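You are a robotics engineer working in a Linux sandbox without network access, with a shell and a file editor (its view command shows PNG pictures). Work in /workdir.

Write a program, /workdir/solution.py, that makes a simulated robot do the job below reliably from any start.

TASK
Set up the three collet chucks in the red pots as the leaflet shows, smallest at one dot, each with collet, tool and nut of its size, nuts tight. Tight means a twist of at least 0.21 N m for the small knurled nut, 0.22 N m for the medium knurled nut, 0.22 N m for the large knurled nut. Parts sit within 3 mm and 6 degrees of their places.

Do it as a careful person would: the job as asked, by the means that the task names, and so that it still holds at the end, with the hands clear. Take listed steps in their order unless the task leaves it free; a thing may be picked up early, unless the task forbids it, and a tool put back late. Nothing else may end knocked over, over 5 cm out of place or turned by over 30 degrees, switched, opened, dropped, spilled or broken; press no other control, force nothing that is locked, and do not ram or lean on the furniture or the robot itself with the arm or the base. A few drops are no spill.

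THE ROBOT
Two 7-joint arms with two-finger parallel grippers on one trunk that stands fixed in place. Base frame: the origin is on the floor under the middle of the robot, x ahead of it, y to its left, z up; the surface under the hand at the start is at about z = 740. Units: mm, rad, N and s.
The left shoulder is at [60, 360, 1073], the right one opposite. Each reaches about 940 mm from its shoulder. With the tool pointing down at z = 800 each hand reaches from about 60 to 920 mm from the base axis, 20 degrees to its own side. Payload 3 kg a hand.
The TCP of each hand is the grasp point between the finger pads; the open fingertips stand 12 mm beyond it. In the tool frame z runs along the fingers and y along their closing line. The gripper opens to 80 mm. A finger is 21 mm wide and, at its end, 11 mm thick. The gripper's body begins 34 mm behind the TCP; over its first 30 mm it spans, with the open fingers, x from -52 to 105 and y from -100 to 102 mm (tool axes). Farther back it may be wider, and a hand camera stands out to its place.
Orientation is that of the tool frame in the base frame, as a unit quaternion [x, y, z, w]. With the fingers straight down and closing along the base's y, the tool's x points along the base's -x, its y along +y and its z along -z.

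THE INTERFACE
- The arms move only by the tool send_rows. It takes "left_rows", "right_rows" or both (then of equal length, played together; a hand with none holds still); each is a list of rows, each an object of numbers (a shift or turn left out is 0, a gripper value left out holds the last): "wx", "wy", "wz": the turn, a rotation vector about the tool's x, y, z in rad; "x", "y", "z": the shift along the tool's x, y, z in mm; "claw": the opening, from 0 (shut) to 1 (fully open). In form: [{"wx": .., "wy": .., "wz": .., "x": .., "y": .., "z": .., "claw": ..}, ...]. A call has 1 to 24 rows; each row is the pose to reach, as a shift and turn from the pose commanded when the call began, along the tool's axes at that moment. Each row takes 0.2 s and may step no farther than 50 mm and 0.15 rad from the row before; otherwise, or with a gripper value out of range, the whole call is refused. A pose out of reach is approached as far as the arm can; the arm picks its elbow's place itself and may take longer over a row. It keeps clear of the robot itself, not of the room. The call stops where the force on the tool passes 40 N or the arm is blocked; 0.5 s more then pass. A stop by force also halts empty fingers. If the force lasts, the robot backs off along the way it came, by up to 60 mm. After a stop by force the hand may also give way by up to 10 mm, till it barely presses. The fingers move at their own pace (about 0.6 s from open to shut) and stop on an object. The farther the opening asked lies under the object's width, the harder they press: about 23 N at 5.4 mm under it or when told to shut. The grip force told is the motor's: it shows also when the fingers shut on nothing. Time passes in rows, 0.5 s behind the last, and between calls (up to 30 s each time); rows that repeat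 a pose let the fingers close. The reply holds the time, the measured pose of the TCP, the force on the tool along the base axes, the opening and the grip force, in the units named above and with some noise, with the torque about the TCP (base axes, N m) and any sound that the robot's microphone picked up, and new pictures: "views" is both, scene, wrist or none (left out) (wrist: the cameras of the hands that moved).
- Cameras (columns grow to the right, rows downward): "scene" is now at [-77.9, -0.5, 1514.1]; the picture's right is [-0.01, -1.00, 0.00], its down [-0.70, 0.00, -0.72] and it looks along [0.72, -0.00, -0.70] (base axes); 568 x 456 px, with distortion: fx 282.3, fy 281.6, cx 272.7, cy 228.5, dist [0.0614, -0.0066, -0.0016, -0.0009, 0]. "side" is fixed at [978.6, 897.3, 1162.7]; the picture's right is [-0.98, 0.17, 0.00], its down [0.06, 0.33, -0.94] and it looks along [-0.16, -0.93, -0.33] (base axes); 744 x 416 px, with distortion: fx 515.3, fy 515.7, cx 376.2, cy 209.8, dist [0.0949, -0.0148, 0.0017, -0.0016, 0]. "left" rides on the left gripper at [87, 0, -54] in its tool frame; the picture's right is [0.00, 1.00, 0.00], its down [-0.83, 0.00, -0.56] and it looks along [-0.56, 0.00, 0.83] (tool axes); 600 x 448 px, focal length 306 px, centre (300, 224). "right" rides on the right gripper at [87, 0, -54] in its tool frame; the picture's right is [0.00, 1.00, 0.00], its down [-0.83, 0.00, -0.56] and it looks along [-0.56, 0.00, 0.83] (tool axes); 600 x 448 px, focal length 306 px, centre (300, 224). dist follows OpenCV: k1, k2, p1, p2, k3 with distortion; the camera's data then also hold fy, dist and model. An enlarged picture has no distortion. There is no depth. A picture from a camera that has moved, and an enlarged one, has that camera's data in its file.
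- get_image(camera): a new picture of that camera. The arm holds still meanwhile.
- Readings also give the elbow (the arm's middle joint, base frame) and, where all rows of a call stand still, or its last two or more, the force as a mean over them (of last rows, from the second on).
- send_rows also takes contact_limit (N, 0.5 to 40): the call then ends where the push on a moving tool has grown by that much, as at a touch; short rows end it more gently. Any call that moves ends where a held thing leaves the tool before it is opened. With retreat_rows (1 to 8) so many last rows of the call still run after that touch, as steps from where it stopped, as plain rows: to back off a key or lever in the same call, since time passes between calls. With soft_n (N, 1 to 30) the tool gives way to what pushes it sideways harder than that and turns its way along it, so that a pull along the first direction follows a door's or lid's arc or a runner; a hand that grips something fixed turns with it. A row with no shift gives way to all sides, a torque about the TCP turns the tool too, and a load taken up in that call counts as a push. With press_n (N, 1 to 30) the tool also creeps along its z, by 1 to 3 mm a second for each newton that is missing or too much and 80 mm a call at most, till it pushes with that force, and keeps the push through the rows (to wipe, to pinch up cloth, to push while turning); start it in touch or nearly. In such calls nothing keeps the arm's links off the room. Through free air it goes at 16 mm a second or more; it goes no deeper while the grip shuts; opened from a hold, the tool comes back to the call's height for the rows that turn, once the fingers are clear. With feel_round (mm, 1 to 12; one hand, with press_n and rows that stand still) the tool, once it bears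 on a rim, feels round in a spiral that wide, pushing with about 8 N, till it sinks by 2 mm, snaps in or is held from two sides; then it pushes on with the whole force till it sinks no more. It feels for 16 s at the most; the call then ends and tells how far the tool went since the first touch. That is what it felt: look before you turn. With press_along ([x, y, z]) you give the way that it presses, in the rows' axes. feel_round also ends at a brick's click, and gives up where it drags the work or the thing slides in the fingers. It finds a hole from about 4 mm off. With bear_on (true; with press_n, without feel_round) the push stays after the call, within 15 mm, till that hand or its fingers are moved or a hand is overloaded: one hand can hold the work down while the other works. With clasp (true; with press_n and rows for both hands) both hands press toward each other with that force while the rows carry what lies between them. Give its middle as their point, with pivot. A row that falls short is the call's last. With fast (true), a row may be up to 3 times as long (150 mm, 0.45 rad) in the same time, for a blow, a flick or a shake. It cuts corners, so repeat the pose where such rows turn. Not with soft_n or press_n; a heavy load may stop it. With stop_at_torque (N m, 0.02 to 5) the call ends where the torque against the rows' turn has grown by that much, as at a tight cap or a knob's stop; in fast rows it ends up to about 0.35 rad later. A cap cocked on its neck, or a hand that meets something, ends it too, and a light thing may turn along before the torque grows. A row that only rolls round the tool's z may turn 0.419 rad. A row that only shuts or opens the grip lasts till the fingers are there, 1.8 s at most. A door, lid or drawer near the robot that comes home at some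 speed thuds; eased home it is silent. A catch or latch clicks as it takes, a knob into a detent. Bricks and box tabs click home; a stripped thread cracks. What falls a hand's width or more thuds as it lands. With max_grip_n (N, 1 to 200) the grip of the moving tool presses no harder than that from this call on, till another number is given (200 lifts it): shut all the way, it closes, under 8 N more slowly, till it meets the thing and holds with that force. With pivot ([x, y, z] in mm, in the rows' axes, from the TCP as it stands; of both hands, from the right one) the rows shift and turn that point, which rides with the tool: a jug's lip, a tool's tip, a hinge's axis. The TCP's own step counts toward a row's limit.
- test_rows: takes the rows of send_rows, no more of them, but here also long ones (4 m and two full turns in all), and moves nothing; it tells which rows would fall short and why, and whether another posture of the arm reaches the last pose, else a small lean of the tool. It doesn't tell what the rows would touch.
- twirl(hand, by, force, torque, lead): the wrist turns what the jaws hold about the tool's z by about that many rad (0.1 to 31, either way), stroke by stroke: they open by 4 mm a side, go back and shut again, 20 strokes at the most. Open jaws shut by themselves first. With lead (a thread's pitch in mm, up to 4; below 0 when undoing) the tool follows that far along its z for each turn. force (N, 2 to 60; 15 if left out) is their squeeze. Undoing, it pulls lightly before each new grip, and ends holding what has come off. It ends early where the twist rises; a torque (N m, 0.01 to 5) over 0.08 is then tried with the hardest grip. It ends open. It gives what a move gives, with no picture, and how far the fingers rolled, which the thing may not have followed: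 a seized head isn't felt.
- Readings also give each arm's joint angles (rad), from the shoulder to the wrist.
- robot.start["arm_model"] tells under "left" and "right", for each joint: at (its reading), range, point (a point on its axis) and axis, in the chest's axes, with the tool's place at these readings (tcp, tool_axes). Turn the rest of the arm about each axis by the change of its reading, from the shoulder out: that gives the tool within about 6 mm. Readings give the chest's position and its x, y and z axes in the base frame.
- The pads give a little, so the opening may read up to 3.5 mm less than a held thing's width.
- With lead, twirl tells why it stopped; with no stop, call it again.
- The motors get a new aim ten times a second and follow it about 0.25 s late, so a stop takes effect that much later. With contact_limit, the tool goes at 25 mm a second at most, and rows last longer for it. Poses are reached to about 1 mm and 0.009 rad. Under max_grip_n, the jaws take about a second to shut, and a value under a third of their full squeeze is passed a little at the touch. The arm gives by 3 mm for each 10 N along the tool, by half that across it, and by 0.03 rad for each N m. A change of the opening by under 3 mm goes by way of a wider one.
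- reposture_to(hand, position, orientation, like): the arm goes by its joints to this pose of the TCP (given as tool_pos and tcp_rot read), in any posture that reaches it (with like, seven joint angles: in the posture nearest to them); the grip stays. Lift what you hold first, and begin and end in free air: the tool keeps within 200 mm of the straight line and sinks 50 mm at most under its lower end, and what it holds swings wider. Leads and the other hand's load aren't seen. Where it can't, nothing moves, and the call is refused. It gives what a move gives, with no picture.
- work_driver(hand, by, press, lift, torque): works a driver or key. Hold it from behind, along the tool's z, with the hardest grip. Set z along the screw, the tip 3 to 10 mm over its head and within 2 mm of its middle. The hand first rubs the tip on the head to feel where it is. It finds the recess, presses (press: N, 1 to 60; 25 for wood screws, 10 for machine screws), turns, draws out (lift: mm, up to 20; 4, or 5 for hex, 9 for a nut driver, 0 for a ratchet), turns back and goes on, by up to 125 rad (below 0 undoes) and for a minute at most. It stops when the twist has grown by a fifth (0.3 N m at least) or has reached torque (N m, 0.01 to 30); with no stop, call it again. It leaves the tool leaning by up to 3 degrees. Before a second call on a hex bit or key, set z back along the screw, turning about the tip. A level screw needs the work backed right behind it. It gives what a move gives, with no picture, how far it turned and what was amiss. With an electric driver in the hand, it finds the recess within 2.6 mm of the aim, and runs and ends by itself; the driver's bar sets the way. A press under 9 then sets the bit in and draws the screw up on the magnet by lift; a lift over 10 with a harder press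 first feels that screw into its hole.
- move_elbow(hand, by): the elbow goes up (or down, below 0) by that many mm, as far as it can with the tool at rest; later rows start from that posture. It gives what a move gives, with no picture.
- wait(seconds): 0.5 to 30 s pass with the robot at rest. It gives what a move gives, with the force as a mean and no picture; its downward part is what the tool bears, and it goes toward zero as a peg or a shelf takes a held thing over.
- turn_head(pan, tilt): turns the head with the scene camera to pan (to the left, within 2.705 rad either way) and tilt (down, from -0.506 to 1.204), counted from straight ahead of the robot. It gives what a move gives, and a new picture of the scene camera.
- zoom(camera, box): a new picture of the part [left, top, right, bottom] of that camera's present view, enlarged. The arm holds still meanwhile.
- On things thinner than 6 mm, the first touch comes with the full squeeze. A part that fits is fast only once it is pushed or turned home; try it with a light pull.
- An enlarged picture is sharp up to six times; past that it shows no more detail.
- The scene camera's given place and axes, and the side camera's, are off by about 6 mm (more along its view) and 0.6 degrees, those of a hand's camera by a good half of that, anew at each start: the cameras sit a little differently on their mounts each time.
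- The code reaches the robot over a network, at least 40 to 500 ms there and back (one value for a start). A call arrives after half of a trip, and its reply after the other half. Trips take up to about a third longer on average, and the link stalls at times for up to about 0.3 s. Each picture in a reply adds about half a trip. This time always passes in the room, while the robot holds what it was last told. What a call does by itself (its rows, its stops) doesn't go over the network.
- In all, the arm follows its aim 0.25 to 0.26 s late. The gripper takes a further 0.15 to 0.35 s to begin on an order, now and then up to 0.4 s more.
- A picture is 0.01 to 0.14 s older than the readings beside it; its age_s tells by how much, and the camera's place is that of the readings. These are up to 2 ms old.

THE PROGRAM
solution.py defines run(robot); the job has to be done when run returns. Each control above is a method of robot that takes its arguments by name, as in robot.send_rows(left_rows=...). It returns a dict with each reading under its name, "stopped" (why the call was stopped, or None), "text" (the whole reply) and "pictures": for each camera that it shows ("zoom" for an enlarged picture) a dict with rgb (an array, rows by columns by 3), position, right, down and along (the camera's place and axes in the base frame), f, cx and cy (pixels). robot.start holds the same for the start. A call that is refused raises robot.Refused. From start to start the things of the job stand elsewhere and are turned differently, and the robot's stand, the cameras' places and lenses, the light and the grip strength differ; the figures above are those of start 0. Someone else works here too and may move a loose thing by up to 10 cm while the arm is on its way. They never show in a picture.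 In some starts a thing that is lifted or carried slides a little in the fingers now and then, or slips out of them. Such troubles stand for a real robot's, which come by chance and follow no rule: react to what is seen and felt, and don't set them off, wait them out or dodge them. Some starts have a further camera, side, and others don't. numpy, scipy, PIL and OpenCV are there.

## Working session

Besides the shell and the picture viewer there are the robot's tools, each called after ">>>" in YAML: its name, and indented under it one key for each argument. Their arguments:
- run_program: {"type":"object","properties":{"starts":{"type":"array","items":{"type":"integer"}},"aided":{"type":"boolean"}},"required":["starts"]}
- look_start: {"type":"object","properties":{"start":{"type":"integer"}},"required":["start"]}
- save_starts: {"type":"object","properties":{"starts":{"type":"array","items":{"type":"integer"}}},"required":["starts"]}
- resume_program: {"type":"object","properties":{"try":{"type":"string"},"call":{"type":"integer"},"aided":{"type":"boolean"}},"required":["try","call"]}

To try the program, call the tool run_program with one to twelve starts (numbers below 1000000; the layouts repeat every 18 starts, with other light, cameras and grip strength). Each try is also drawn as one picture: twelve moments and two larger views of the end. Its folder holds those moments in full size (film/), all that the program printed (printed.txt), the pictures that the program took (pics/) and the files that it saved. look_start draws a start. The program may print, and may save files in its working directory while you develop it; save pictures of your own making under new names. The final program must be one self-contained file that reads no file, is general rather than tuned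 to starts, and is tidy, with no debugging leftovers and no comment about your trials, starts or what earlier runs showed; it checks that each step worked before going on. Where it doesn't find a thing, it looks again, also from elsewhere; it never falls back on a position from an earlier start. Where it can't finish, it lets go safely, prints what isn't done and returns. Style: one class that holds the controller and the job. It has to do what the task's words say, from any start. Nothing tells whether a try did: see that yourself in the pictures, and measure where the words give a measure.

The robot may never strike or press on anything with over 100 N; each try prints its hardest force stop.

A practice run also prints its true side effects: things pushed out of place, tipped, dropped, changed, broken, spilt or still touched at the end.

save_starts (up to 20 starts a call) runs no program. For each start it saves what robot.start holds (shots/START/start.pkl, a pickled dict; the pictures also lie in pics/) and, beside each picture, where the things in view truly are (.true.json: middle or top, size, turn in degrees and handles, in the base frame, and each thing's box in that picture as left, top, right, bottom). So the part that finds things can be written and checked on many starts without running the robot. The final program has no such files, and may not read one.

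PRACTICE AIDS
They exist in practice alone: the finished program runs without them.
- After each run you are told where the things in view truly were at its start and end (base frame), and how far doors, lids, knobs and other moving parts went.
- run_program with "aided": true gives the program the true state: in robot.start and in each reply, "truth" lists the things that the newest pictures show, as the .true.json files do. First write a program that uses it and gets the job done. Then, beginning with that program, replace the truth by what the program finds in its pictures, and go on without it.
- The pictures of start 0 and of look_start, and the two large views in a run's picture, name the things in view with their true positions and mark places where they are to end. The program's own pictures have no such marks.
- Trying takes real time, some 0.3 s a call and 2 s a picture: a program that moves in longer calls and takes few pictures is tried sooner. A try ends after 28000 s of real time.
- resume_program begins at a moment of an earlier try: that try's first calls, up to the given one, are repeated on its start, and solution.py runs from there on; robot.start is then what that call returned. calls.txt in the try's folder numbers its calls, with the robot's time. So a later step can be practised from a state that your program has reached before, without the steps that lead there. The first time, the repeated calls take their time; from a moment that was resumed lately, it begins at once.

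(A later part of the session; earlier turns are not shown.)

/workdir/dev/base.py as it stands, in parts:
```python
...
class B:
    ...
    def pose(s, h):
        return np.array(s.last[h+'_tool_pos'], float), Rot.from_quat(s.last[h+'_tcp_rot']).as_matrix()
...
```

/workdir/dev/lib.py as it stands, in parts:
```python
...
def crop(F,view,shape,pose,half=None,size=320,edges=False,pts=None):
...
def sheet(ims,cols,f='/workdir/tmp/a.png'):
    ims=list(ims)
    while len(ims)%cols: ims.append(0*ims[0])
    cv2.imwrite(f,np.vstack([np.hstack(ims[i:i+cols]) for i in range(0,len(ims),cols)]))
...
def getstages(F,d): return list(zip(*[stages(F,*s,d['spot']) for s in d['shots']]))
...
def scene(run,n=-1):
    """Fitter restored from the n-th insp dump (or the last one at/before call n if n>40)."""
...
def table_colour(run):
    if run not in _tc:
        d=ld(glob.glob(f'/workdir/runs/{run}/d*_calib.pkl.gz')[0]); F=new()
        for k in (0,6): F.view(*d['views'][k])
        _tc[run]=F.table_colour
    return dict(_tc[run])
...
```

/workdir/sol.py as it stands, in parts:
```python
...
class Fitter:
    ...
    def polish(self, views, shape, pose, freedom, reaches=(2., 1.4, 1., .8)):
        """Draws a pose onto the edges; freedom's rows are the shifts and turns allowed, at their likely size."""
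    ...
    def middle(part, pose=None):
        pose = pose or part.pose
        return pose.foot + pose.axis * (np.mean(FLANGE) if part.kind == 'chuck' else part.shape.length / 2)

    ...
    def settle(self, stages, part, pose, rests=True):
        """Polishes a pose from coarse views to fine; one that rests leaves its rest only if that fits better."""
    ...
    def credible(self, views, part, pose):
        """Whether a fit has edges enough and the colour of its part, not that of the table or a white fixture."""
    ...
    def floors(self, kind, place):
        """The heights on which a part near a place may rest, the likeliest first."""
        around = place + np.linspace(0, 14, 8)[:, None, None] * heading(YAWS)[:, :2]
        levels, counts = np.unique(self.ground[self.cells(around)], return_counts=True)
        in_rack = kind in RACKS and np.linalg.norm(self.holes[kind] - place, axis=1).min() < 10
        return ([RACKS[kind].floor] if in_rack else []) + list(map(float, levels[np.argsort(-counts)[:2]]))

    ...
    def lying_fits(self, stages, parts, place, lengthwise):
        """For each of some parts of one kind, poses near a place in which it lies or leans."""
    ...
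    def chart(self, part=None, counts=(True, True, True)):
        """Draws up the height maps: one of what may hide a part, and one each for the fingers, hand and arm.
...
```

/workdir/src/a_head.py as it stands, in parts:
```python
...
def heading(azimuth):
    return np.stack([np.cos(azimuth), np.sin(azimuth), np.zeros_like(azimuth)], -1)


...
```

```bash
cd /workdir/dev && export OMP_NUM_THREADS=1 OPENBLAS_NUM_THREADS=1 && cat > x1.py <<'E'
from lib import *
ims=[]
for n in (595,714,834,855):
    F,d=scene('036_start9',n); F.table_colour=table_colour('036_start9')
    t=d['truth']['black twist drill']; print(n,d['spot'],d['lengthwise'],t['centre'],t['yaw'],t['tilt'],d['fits'])
    for s in d['shots']:
        im=s[1]['rgb'][...,::-1]; ims.append(cv2.resize((255*(im/255.)**.6).astype(np.uint8),(400,300),interpolation=cv2.INTER_AREA))
sheet(ims,4)
E
timeout 200 python3 x1.py
```

```text
595 [595.15  60.73 784.4 ] 1.987555798837287 [604.0, 45.0, 754.0] 9.0 90 [None, None, None]
714 [597.33  54.39 784.4 ] 1.8003704597237955 [604.0, 45.0, 754.0] 9.0 90 [None, None, None]
834 [596.42  58.91 784.4 ] 1.859233711356251 [604.0, 45.0, 754.0] 9.0 90 [namespace(foot=array([608.8 ,  12.89, 753.36]), axis=array([-0.07,  0.99,  0.13]), match=np.float64(0.3847358748549596), merit=np.float64(26.582393461433487)), None, None]
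855 [606.43  45.52 757.7 ] None [604.0, 45.0, 754.0] 9.0 90 [namespace(foot=array([608.51,  10.57, 752.61]), axis=array([-0.06,  0.99,  0.11]), match=np.float64(0.40361405082493773), merit=np.float64(29.549094436758573))]
```

View /workdir/tmp/a.png

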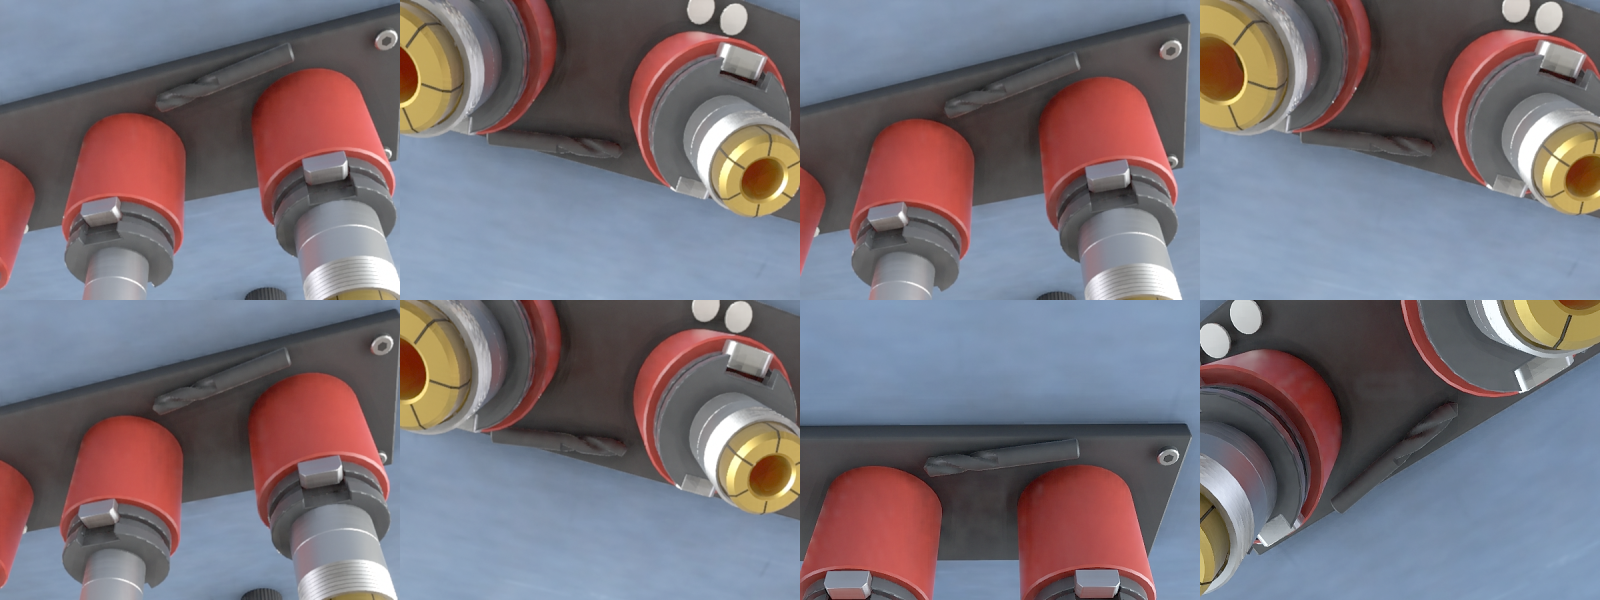

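```bash
cd /workdir/dev && export OMP_NUM_THREADS=1 OPENBLAS_NUM_THREADS=1 && cat > x2.py <<'E'
from lib import *
ims=[]
for n in (595,714,834,855):
    F,d=scene('036_start9',n); F.table_colour=table_colour('036_start9'); p=F.parts['tool',0]; F.chart(p)
    F.heights=d['heights'].astype(np.float32)
    st=getstages(F,d)
    for z in (752,753,754,755.4):
        ax=heading(np.radians(99.)); pose=Record(foot=np.array([604,45,z])-ax*33,axis=ax)
        for v in st[1:]: pose=F.polish(v,p.shape,pose,np.diag([4,4,4,.1,.1,.1])[[0,1,5]],(1.6,1.))
        q=F.settle(st,p,pose)
        print(n,z,F.middle(p,pose),'m%.2f %.0f'%(pose.match,pose.merit),F.credible(st[0],p,pose),'| settle',F.middle(p,q),q.axis,'m%.2f %.0f'%(q.match,q.merit),F.credible(st[0],p,q))
        if z==754 and n in (595,855):
            for v in st[-1]: ims+= [crop(F,v,p.shape,pose,size=380),crop(F,v,p.shape,pose,size=380,edges=True,pts=False)]
    print('  floors',F.floors('tool',d['spot'][:2]))
    for q in F.lying_fits(st,[p],d['spot'][:2],d['lengthwise'])[0]: print('     ',F.middle(p,q),q.axis,'m%.2f %.0f'%(q.match,q.merit),F.credible(st[0],p,q))
sheet(ims,4)
E
timeout 300 python3 x2.py
```

```text
595 752 [602.83  45.25 752.  ] m0.22 2 False | settle [600.34  44.84 748.35] [-0.15  0.99  0.  ] m0.48 21 True
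595 753 [603.27  45.26 753.  ] m0.26 8 False | settle [603.03  45.37 752.67] [-0.22  0.97 -0.11] m0.29 12 True
595 754 [604.24  45.29 754.  ] m0.30 15 True | settle [606.19  43.45 757.1 ] [-0.11  0.99  0.08] m0.34 20 True
595 755.4 [604.81  45.33 755.4 ] m0.34 21 True | settle [604.85  45.35 755.4 ] [-0.15  0.99  0.  ] m0.34 21 True
  floors [11.399999618530273]
      [605.06  44.67 762.6 ] [-0.14  0.93  0.34] m0.24 5 False
      [611.55  44.57 753.87] [ 0.21 -0.97  0.11] m0.20 3 False
      [611.24  47.33 754.04] [-0.2   0.98 -0.09] m0.16 2 False
      [612.72  44.11 755.3 ] [ 0.16 -0.99  0.  ] m0.09 1 False
      [605.14  44.25 762.75] [ 0.11 -0.96 -0.25] m0.22 2 False
714 752 [602.96  45.15 752.  ] m0.23 4 False | settle [603.2   45.37 752.77] [-0.21  0.97 -0.08] m0.29 12 True
714 753 [603.51  44.94 753.  ] m0.26 9 False | settle [603.46  45.38 753.17] [-0.21  0.97 -0.08] m0.29 14 True
714 754 [604.38  44.9  754.  ] m0.34 21 True | settle [604.41  44.9  754.  ] [-0.17  0.99  0.  ] m0.34 20 True
714 755.4 [604.81  44.99 755.4 ] m0.32 18 True | settle [606.37  43.45 757.27] [-0.09  0.99  0.1 ] m0.35 21 True
  floors [11.399999618530273]
      [615.02  45.76 754.96] [ 0.01 -1.    0.03] m0.26 17 False
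      [615.06  49.47 755.3 ] [-0.  1.  0.] m0.08 5 False
      [615.08  43.37 755.3 ] [ 0.01 -1.    0.  ] m0.11 6 False
      [604.42  74.34 762.72] [-0.05  0.98  0.2 ] m0.18 10 False
      [615.07  49.67 755.3 ] [-0.01  1.    0.  ] m0.12 7 False
834 752 [602.92  44.98 752.  ] m0.22 3 False | settle [602.56  44.94 751.48] [-0.24  0.96 -0.14] m0.30 11 True
834 753 [603.52  45.04 753.  ] m0.25 8 False | settle [604.92  45.13 755.18] [-0.15  0.99 -0.  ] m0.35 22 True
834 754 [604.49  45.13 754.  ] m0.33 20 True | settle [606.25  45.54 757.38] [-0.1   0.99  0.09] m0.37 24 True
834 755.4 [604.94  45.13 755.4 ] m0.34 20 True | settle [604.95  45.14 755.4 ] [-0.15  0.99  0.  ] m0.34 20 True
  floors [11.399999618530273]
      [606.46  45.53 757.74] [-0.08  0.99  0.12] m0.38 26 True
      [606.52  44.04 757.49] [ 0.07 -0.99 -0.14] m0.39 27 True
      [605.48  60.17 759.84] [-0.05  0.99  0.16] m0.34 21 True
      [605.3   44.61 761.98] [-0.13  0.93  0.33] m0.23 5 False
      [606.52  44.04 757.49] [ 0.07 -0.99 -0.14] m0.39 27 True
855 752 [604.75  45.02 752.  ] m0.31 16 True | settle [606.31  43.51 756.15] [-0.1   0.99  0.07] m0.41 30 True
855 753 [603.32  44.8  753.  ] m0.29 13 True | settle [603.25  44.8  753.  ] [-0.16  0.99  0.  ] m0.29 13 True
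855 754 [604.32  45.   754.  ] m0.36 24 True | settle [606.3   43.51 756.14] [-0.09  0.99  0.07] m0.41 30 True
855 755.4 [605.14  44.72 755.4 ] m0.27 10 False | settle [606.32  43.51 756.16] [-0.09  0.99  0.07] m0.41 30 True
  floors [11.399999618530273, 0.0]
      [607.    45.5  753.87] [ 0.    1.   -0.06] m0.32 17 True
      [606.96  43.92 753.98] [-0.   -1.    0.06] m0.33 19 True
      [606.62  43.14 756.43] [ 0.06 -0.99 -0.11] m0.40 30 True
      [606.54  43.28 756.37] [-0.06  0.99  0.11] m0.40 29 True
      [606.96  43.93 754.  ] [-0.   -1.    0.06] m0.33 19 True
      [607.4   44.68 751.94] [-0.08  0.97  0.25] m0.35 16 True
      [607.54  44.67 750.97] [-0.09  0.94  0.34] m0.33 13 True
      [607.12  44.66 751.94] [ 0.07 -0.97  0.25] m0.31 11 True
      [607.39  52.54 751.94] [-0.05 -0.97  0.25] m0.25 10 False
      [607.55  43.32 751.35] [ 0.07 -0.97 -0.25] m0.32 13 True
```

View /workdir/tmp/a.png

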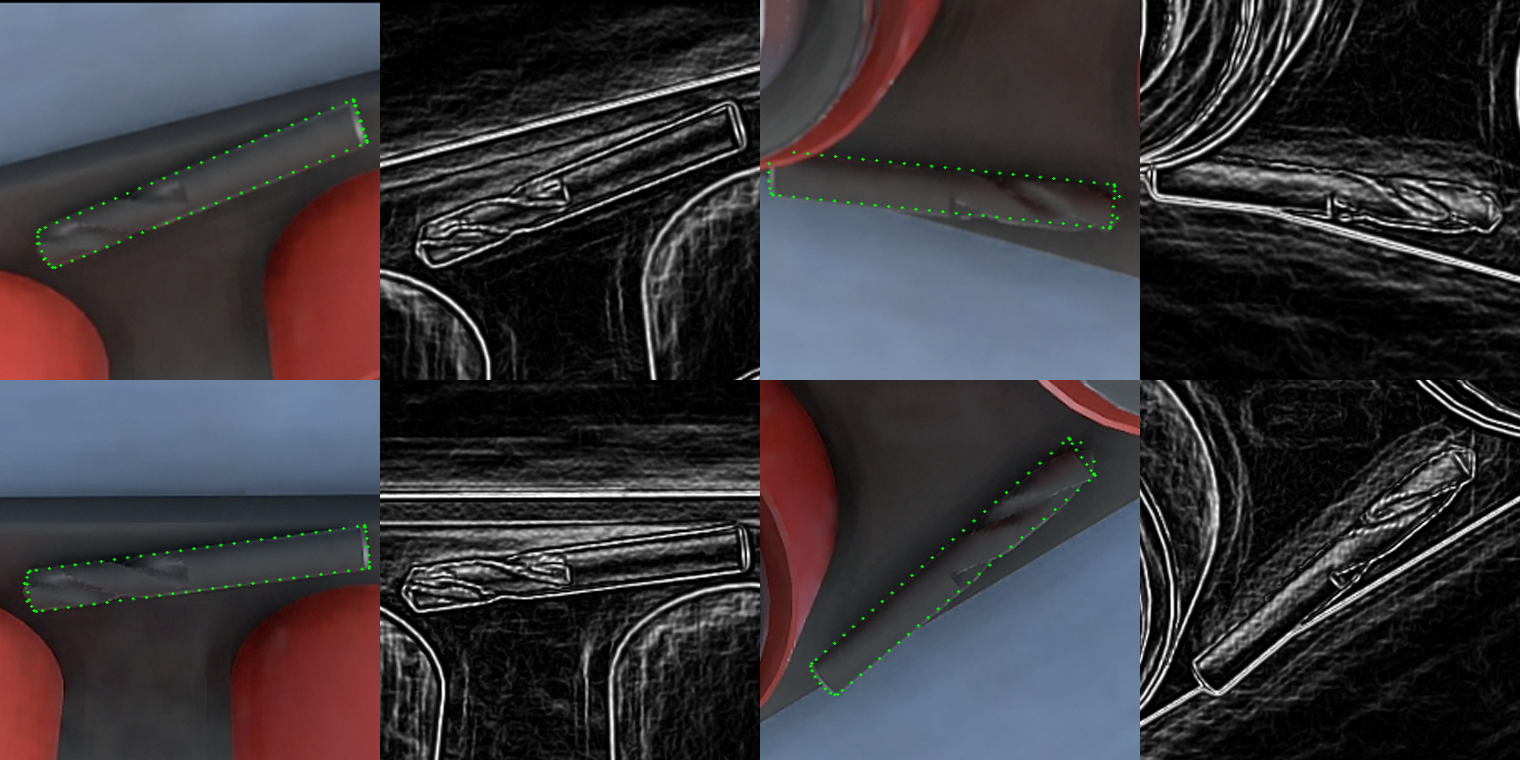

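```bash
cd /workdir && ls && cat build.sh && wc -l src/*.py
```

```text
__pycache__
build.sh
dev
pics
runs
shots
sol.py
solution.py
src
start0
tmp
#!/bin/sh
cd /workdir; cat src/[a-y]_*.py > sol.py
if [ "$1" = dbg ]; then cat sol.py src/z_debug.py > solution.py; fi
if [ "$1" = final ]; then cp sol.py solution.py; fi
   204 src/a_head.py
    29 src/b_init.py
   360 src/c_see.py
   374 src/d_parts.py
   215 src/e_move.py
   187 src/f_plan.py
   324 src/g_job.py
   116 src/z_debug.py
  1809 total
```

```bash
cd /workdir && cat src/a_head.py src/b_init.py
```

```text
"""Sets up three collet chucks in the red pots: chucks, collets, tools, then nuts, tightened.

The hand cameras survey the table and are calibrated against each other and the pots. Every part
is a solid of revolution whose outline is fitted to the edges in the pictures. Grasps and paths
are chosen on a height map of what was found. Each part is handled until it is seen in its seat.
Units are mm, rad, N and s; heights in the constants count from the table.
"""
import itertools
from types import SimpleNamespace as Record

import cv2
import numpy as np
from scipy.optimize import least_squares, linear_sum_assignment
from scipy.spatial.transform import Rotation

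HANDS = {'left': 1, 'right': -1}
UP, RISE = np.array([0., 0., 1.]), np.array([0., 0., 1., 0., 0., 0.])
SIZES = ('small', 'medium', 'large')
KINDS = ('chuck', 'collet', 'tool', 'nut')

# The height map and the colour votes share this grid over the work area.
CELL, CORNER, GRID = 2., np.array([150., -760.]), (760, 530)

# Fixtures.
TABLE, TABLE_COLOUR = 740., np.array([68., 90., 120.])
POT_PITCH, POT_TOP, POT_RADIUS, POT_BORE, KEY_OFFSET, KEY_HEIGHT = 90., 63.3, 27., 16.2, 21.5, 7.
PLATE, DOT_RADIUS, DOT_PITCH, DOT_OFFSET = (270., 85., 11.4), 5.6, 15., 34.
LEAFLET_WIDTH, LEAFLET_DEPTH, LEAFLET_HEIGHT, LEAFLET_SLOPE = 420., 193., 265., np.radians(65)
RACKS = {'chuck': Record(foot=(250., 100., 5.), block=(250., 70., 58.), floor=9., pitch=85.),
         'collet': Record(foot=(190., 38., 5.), block=(160., 38., 12.), floor=5., pitch=56.),
         'tool': Record(foot=(190., 36., 5.), block=(160., 35., 32.), floor=5., pitch=56.)}

# Parts, by size.
NOSE_RADIUS, FLANGE_RADIUS, FLANGE, CHUCK_LENGTH = (11., 12.5, 16.), 23., (50.4, 66.4), 102.4
SLOT_HALF_WIDTH, SLOT_FLOOR, CHUCK_BALANCE = 8.3, 16.1, 57.
COLLET_RADIUS, COLLET_FOOT, COLLET_LENGTH = (8.5, 10.5, 13.), (5.95, 7.45, 9.65), (27.5, 31.5, 34.)
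TOOL_RADIUS, TOOL_LENGTH, TOOL_SHADE = (4., 5., 6.), (66., 70., 72.), ((5, 62), (62, 135), (34, 86))
NUT_RADIUS, NUT_LENGTH, NUT_TRAVEL, THREAD_PITCH = (14., 17., 21.), 22.5, 6., 1.5
SEAT_TOP = {'chuck': 116.4, 'collet': 126., 'tool': 164., 'nut': 136.}
# The twist that shows a nut has met its seat, one just over what makes it tight, and the one aimed for.
TWIST_SEATED, TWIST_TIGHT, TWIST_AIMED = .11, .23, .33
# How far above its seat a part may be let go, and how deep it goes in from the first possible touch.
EARLY = {'chuck': 1., 'collet': 5., 'tool': 5., 'nut': 1.}
ENTRY = {'chuck': lambda size: 47., 'collet': lambda size: COLLET_LENGTH[size] - 9.6,
         'tool': lambda size: TOOL_LENGTH[size] - 38., 'nut': lambda size: 50.5}
# The heights above its seat at which a part in a pot is looked for.
RISES = {'chuck': (0, 4, 7, 12), 'collet': (0, 4, 8, 14), 'tool': (0, 8, 16), 'nut': (-6, -3, 0, 4, 8)}
# How far short of its seat a part that has slid in the fingers may stop and still be in.
DROP_IN = {'chuck': 9., 'collet': 9., 'tool': 13., 'nut': 9.}
MOVE_COST, MOST_TRIES, WRING_STROKES = 3., 9, 8

# The share of an outline that must lie on edges for a part to count as seen, and as plainly standing.
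SEEN, PLAIN = .28, .35
# The least length of outline that must do so, less a fifth of all in view.
LEAST_MERIT = {'chuck': 30., 'collet': 11., 'tool': 3.5, 'nut': 17.}

# The robot.
CAMERA_AT, CAMERA_PITCH, CAMERA_FOCAL = np.array([87., 0., -53.]), np.radians(34.2), 305.8
CAMERA_AXES = np.array([[0, -np.cos(CAMERA_PITCH), -np.sin(CAMERA_PITCH)], [1, 0, 0],
                        [0, -np.sin(CAMERA_PITCH), np.cos(CAMERA_PITCH)]])
PICTURE = np.array([600, 448])
PAD_HALF, PAD_AHEAD, FINGER_HALF = 8.75, 3.25, 10.5
FINGER = (((0, 13), (-6, 12)), ((3, 20), (-15, -6)), ((8, 27), (-34, -15)))
BODY = (((-22, 22), (-102, 102), (-44, -34)), ((-31, 31), (-102, 102), (-108, -44)),
        ((-52, -30), (-18, 18), (-82, -42)), ((60, 110), (-15, 15), (-86, -50)), ((30, 80), (-15, 15), (-100, -68)))
BULGE_AT, BULGE_RADIUS = np.array([0., 56., -68.5]), 46.
SHOULDER, UPPER_ARM, FOREARM, FOREARM_KINK = np.array([60., 360., 1073.]), 326.6, 392.8, .21
WRIST_BACK, WRIST_ASIDE, ARM_RADIUS, ELBOW_RADIUS, ELBOW_SWAY = 207., 88., 56., 92., .5
ROLL_RANGE = (-3.648, 2.077)
# Room to keep beside and under the fingers, the hand's body and the arm.
TIGHT, CLOSE = ((2, .8), (2, 1), (4, 2)), ((2, .8), (6, 2), (12, 8))
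ROOMY, WIDE = ((6, .8), (14, 6), (24, 20)), ((14, 15), (24, 15), (30, 20))
YAWS = np.radians(np.arange(0, 360, 15))
# How the hand may be rolled round a lying part and skewed across it, to fit between other things.
DODGES = np.radians(list(itertools.product((0, -8, 8, -16, 16, -26, 26), (0, -10, 10, -20, 20))))
SURVEY = ((330, 380, -.3, 9), (350, 80, .1, 9), (560, 170, 1.1, 22), (600, 430, -1.57, 0),
          (740, 60, -2.6, 22), (800, 330, -2.9, 19))
SURVEY_HEIGHTS, PARK = (1130., 1170., 1150.), np.array([350., 520., 1080.])


def unit(v):
    return v / np.maximum(np.linalg.norm(v, axis=-1, keepdims=True), 1e-9)


def wrap(angle, period=2 * np.pi):
    return (angle + period / 2) % period - period / 2


def turn(vector):
    return Rotation.from_rotvec(vector).as_matrix()


def heading(azimuth):
    return np.stack([np.cos(azimuth), np.sin(azimuth), np.zeros_like(azimuth)], -1)


def tilted(tilt, azimuth):
    """The axis that is tipped from the vertical by tilt toward azimuth."""
    return heading(azimuth) * np.sin(tilt) + UP * np.cos(tilt)


def attitude(angles):
    """Tool axes for a yaw, a lean of the fingers toward heading(yaw + pi), and a cant of their closing line."""
    return Rotation.from_euler('ZXY', np.asarray(angles)[..., [0, 2, 1]] + (0, 0, np.pi)).as_matrix()


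def angles_of(axes):
    return np.stack([np.arctan2(-axes[..., 0, 1], axes[..., 1, 1]), np.arctan2(axes[..., 2, 0], -axes[..., 2, 2]),
                     np.arcsin(axes[..., 2, 1])], -1)


def solid(skin, hollow, circles, faint=()):
    """A solid of revolution: its outside upward, its inside downward, and its plain and faint circles.

    All are given as pairs of radius and height.
    """
    skin, section = np.array(skin, float), np.array(skin + hollow, float)
    rings, limbs = [], []
    for r, z in (*circles, *faint):
        count, weight = int(np.clip(2.5 * r, 16, 48)), .35 if (r, z) in faint else 1.
        rings += [(r, z, a, weight * 2 * np.pi * r / count) for a in np.arange(count) * 2 * np.pi / count]
    for (r0, z0), (r1, z1) in zip(skin, skin[1:]):
        count = int(np.hypot(r1 - r0, z1 - z0) / 2.5) * (z1 - z0 > 2)
        limbs += [(r0 + (r1 - r0) * t, z0 + (z1 - z0) * t, (r1 - r0) / (z1 - z0), side, (z1 - z0) / count)
                  for t in (np.arange(count) + .5) / max(count, 1) for side in (-1, 1)]
    radius, length = section.max(0)
    filled = np.zeros((int(length * 4) + 9, int(radius * 8) + 17), np.uint8)
    for side in (-1, 1):
        cv2.fillPoly(filled, [np.round(section * (4 * side, 4) + (filled.shape[1] // 2, 4)).astype(np.int32)], 1)
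    inside = cv2.erode(filled, np.ones((3, 3), np.uint8))[:, filled.shape[1] // 2:] > 0
    hull = np.vstack([(0, 0), skin, (0, length)])
    cloud = [(r * np.cos(a), r * np.sin(a), z) for p, q in zip(hull, hull[1:])
             for r, z in np.linspace(p, q, int(np.linalg.norm(q - p) / 1.4) + 2)
             for a in np.linspace(0, 2 * np.pi, int(4.5 * r) + 2)]
    return Record(rings=np.array(rings), limbs=np.array(limbs).reshape(-1, 5), inside=inside,
                  skin=skin, cloud=np.array(cloud), radius=radius, length=length)


def box(x, y, z, step):
    """Points on the faces of a box."""
    grid = np.stack(np.meshgrid(*[np.linspace(a, b, int(np.ceil(abs(b - a) / step)) + 1) for a, b in (x, y, z)]), -1)
    points = grid.reshape(-1, 3)
    return points[((points == points.min(0)) | (points == points.max(0))).any(1)]


def ball(radius, count):
    """Points spread evenly over a sphere."""
    return radius * tilted(np.arccos(np.linspace(-1, 1, count))[:, None], np.arange(count) * 2.4)


def placed(points, pose):
    """Points of a solid's own frame, in the frame that its pose is given in."""
    first = unit(np.cross(pose.axis, (.36, .48, .8)))
    return pose.foot + points @ np.stack([first, np.cross(pose.axis, first), pose.axis])


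def shape_of(kind, size):
    nose, collet, tool = NOSE_RADIUS[size], COLLET_RADIUS[size], TOOL_RADIUS[size]
    if kind == 'chuck':
        (low, high), top, r = FLANGE, CHUCK_LENGTH, FLANGE_RADIUS
        flange = [(r, low + .6), (r, low + 6.8), (r, high - 5.2), (r, high - .7)]
        crown = [(nose, high), (nose, top - 11.2), (nose, top - .7), (nose - .9, top)]
        bore = [(collet, top - .7), (.77 * collet, top - 1.87 * collet)]
        return solid([(8.8, 0), (15.9, low - 2), (15.9, low), *flange, *crown],
                     [(collet + .7, top), *bore, (0, bore[1][1]), (0, 0)], [(8.8, 0), *flange, *crown, *bore])
    if kind == 'collet':
        top = COLLET_LENGTH[size]
        foot, crown = (COLLET_FOOT[size], .3), [(collet, top - 1.6), (collet - 1.25, top)]
        bore = [(tool + .2, top - .8), (tool + .2, 0)]
        skin = [(foot[0] - .3, 0), foot, (collet, top - 11), *crown]
        return solid(skin, [(tool + 1, top), *bore], [foot, *crown, *bore])
    if kind == 'tool':
        top, tool = TOOL_LENGTH[size], tool - .1
        stepped = [(tool, top - 17.5), (tool, top - 8.8), (2, top - 8.6), (2, top)]
        tip = ([(tool, top - 2.4)], stepped, [(tool, top - 5.5)])[size]
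        plain, fluted = (tip, []) if tip is stepped else ([], tip)
        return solid([(tool, 0), *tip, (0, top)], [(0, 0)], [(tool, 0), *plain], fluted)
    r, top = NUT_RADIUS[size] - .15, NUT_LENGTH
    skin = [(r - .4, 0), (r, .4), (r, top - 2.3), (r - 2.15, top)]
    hole = [(tool + .85, top - .9), (tool + .85, top - 3.6)]
    return solid(skin, [(tool + 1.7, top), *hole, (nose, top - 3.6), (nose, 0)], [*skin[1:], *hole, (nose, 0)])


def grips_of(kind, size):
    """Where a part can be held: height of the pads' middle, width, and least and most slant of the hand in degrees."""
    if kind == 'chuck':
        return (85., 2 * NOSE_RADIUS[size], 0, 90), (np.mean(FLANGE), 2 * FLANGE_RADIUS, 50, 130)
    if kind == 'collet':
        length, width = COLLET_LENGTH[size], 2 * COLLET_RADIUS[size]
        return (length - 1.5, width, 0, 100), (length - 7, width, 0, 180)
    if kind == 'tool':
        length, width = TOOL_LENGTH[size], 2 * TOOL_RADIUS[size]
        return (length - 18, width, 0, 120), (length / 2, width, 50, 130)
    return (NUT_LENGTH - .8, 2 * NUT_RADIUS[size], 0, 50), (NUT_LENGTH / 2, 2 * NUT_RADIUS[size], 0, 180)


class Trouble(Exception):
    """A step did not go as planned."""


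# A fit that finds nothing to work on in its pictures ends a step just as trouble does.
FAULTS = (Trouble, ValueError, cv2.error)


class Fitter:
    """The controller and the job."""

    def __init__(self, robot):
        self.robot = robot
        self.state = dict(robot.start)
        self.mount, self.mount_weight = {hand: np.zeros(6) for hand in HANDS}, None
        self.table_colour = dict.fromkeys(HANDS, TABLE_COLOUR)
        self.pots, self.row, self.holes = None, 0., {}
        self.bench = self.leaflet = self.first_survey = self.survey_height = None
        self.ground = np.zeros(GRID, np.float32)
        self.heights = self.layers = self.widened = None
        self.parts = {(kind, size): Record(kind=kind, size=size, name=f'{SIZES[size]} {kind}',
                                           shape=shape_of(kind, size), grips=grips_of(kind, size), pose=None,
                                           first=None, done=False, doubtful=False, jammed=False, failed=[],
                                           tries=0, setbacks=0)
                      for kind in KINDS for size in range(3)}
        self.spots, self.carrying = [], None
        wall, mouth = [(POT_RADIUS, 0), (POT_RADIUS, POT_TOP - PLATE[2])], (POT_BORE, POT_TOP - PLATE[2])
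        self.pot_shape = solid(wall, [mouth, (9, 3), (0, 3), (0, 0)], [*wall, mouth])
        self.finger = np.vstack([box((-FINGER_HALF, FINGER_HALF), *extent, 4.) for extent in FINGER])
        collar = [np.c_[radius * heading(YAWS)[:, :2], np.full(len(YAWS), -back)]
                  for radius in (45, 68, 90) for back in (108, 140)]
        bulges = [BULGE_AT * (1, side, 1) + ball(BULGE_RADIUS, 260) for side in (-1, 1)]
        body = np.vstack([box(*extent, 10.) for extent in BODY] + collar + bulges)
        self.body = body[np.linalg.norm(abs(body) - abs(BULGE_AT), axis=1) > BULGE_RADIUS - 1]
        self.bowl = np.vstack([-UP, *(tilted(tilt, YAWS[::step]) for tilt, step in ((2.5, 4), (2, 2), (1.57, 2)))])
        self.chart()
```

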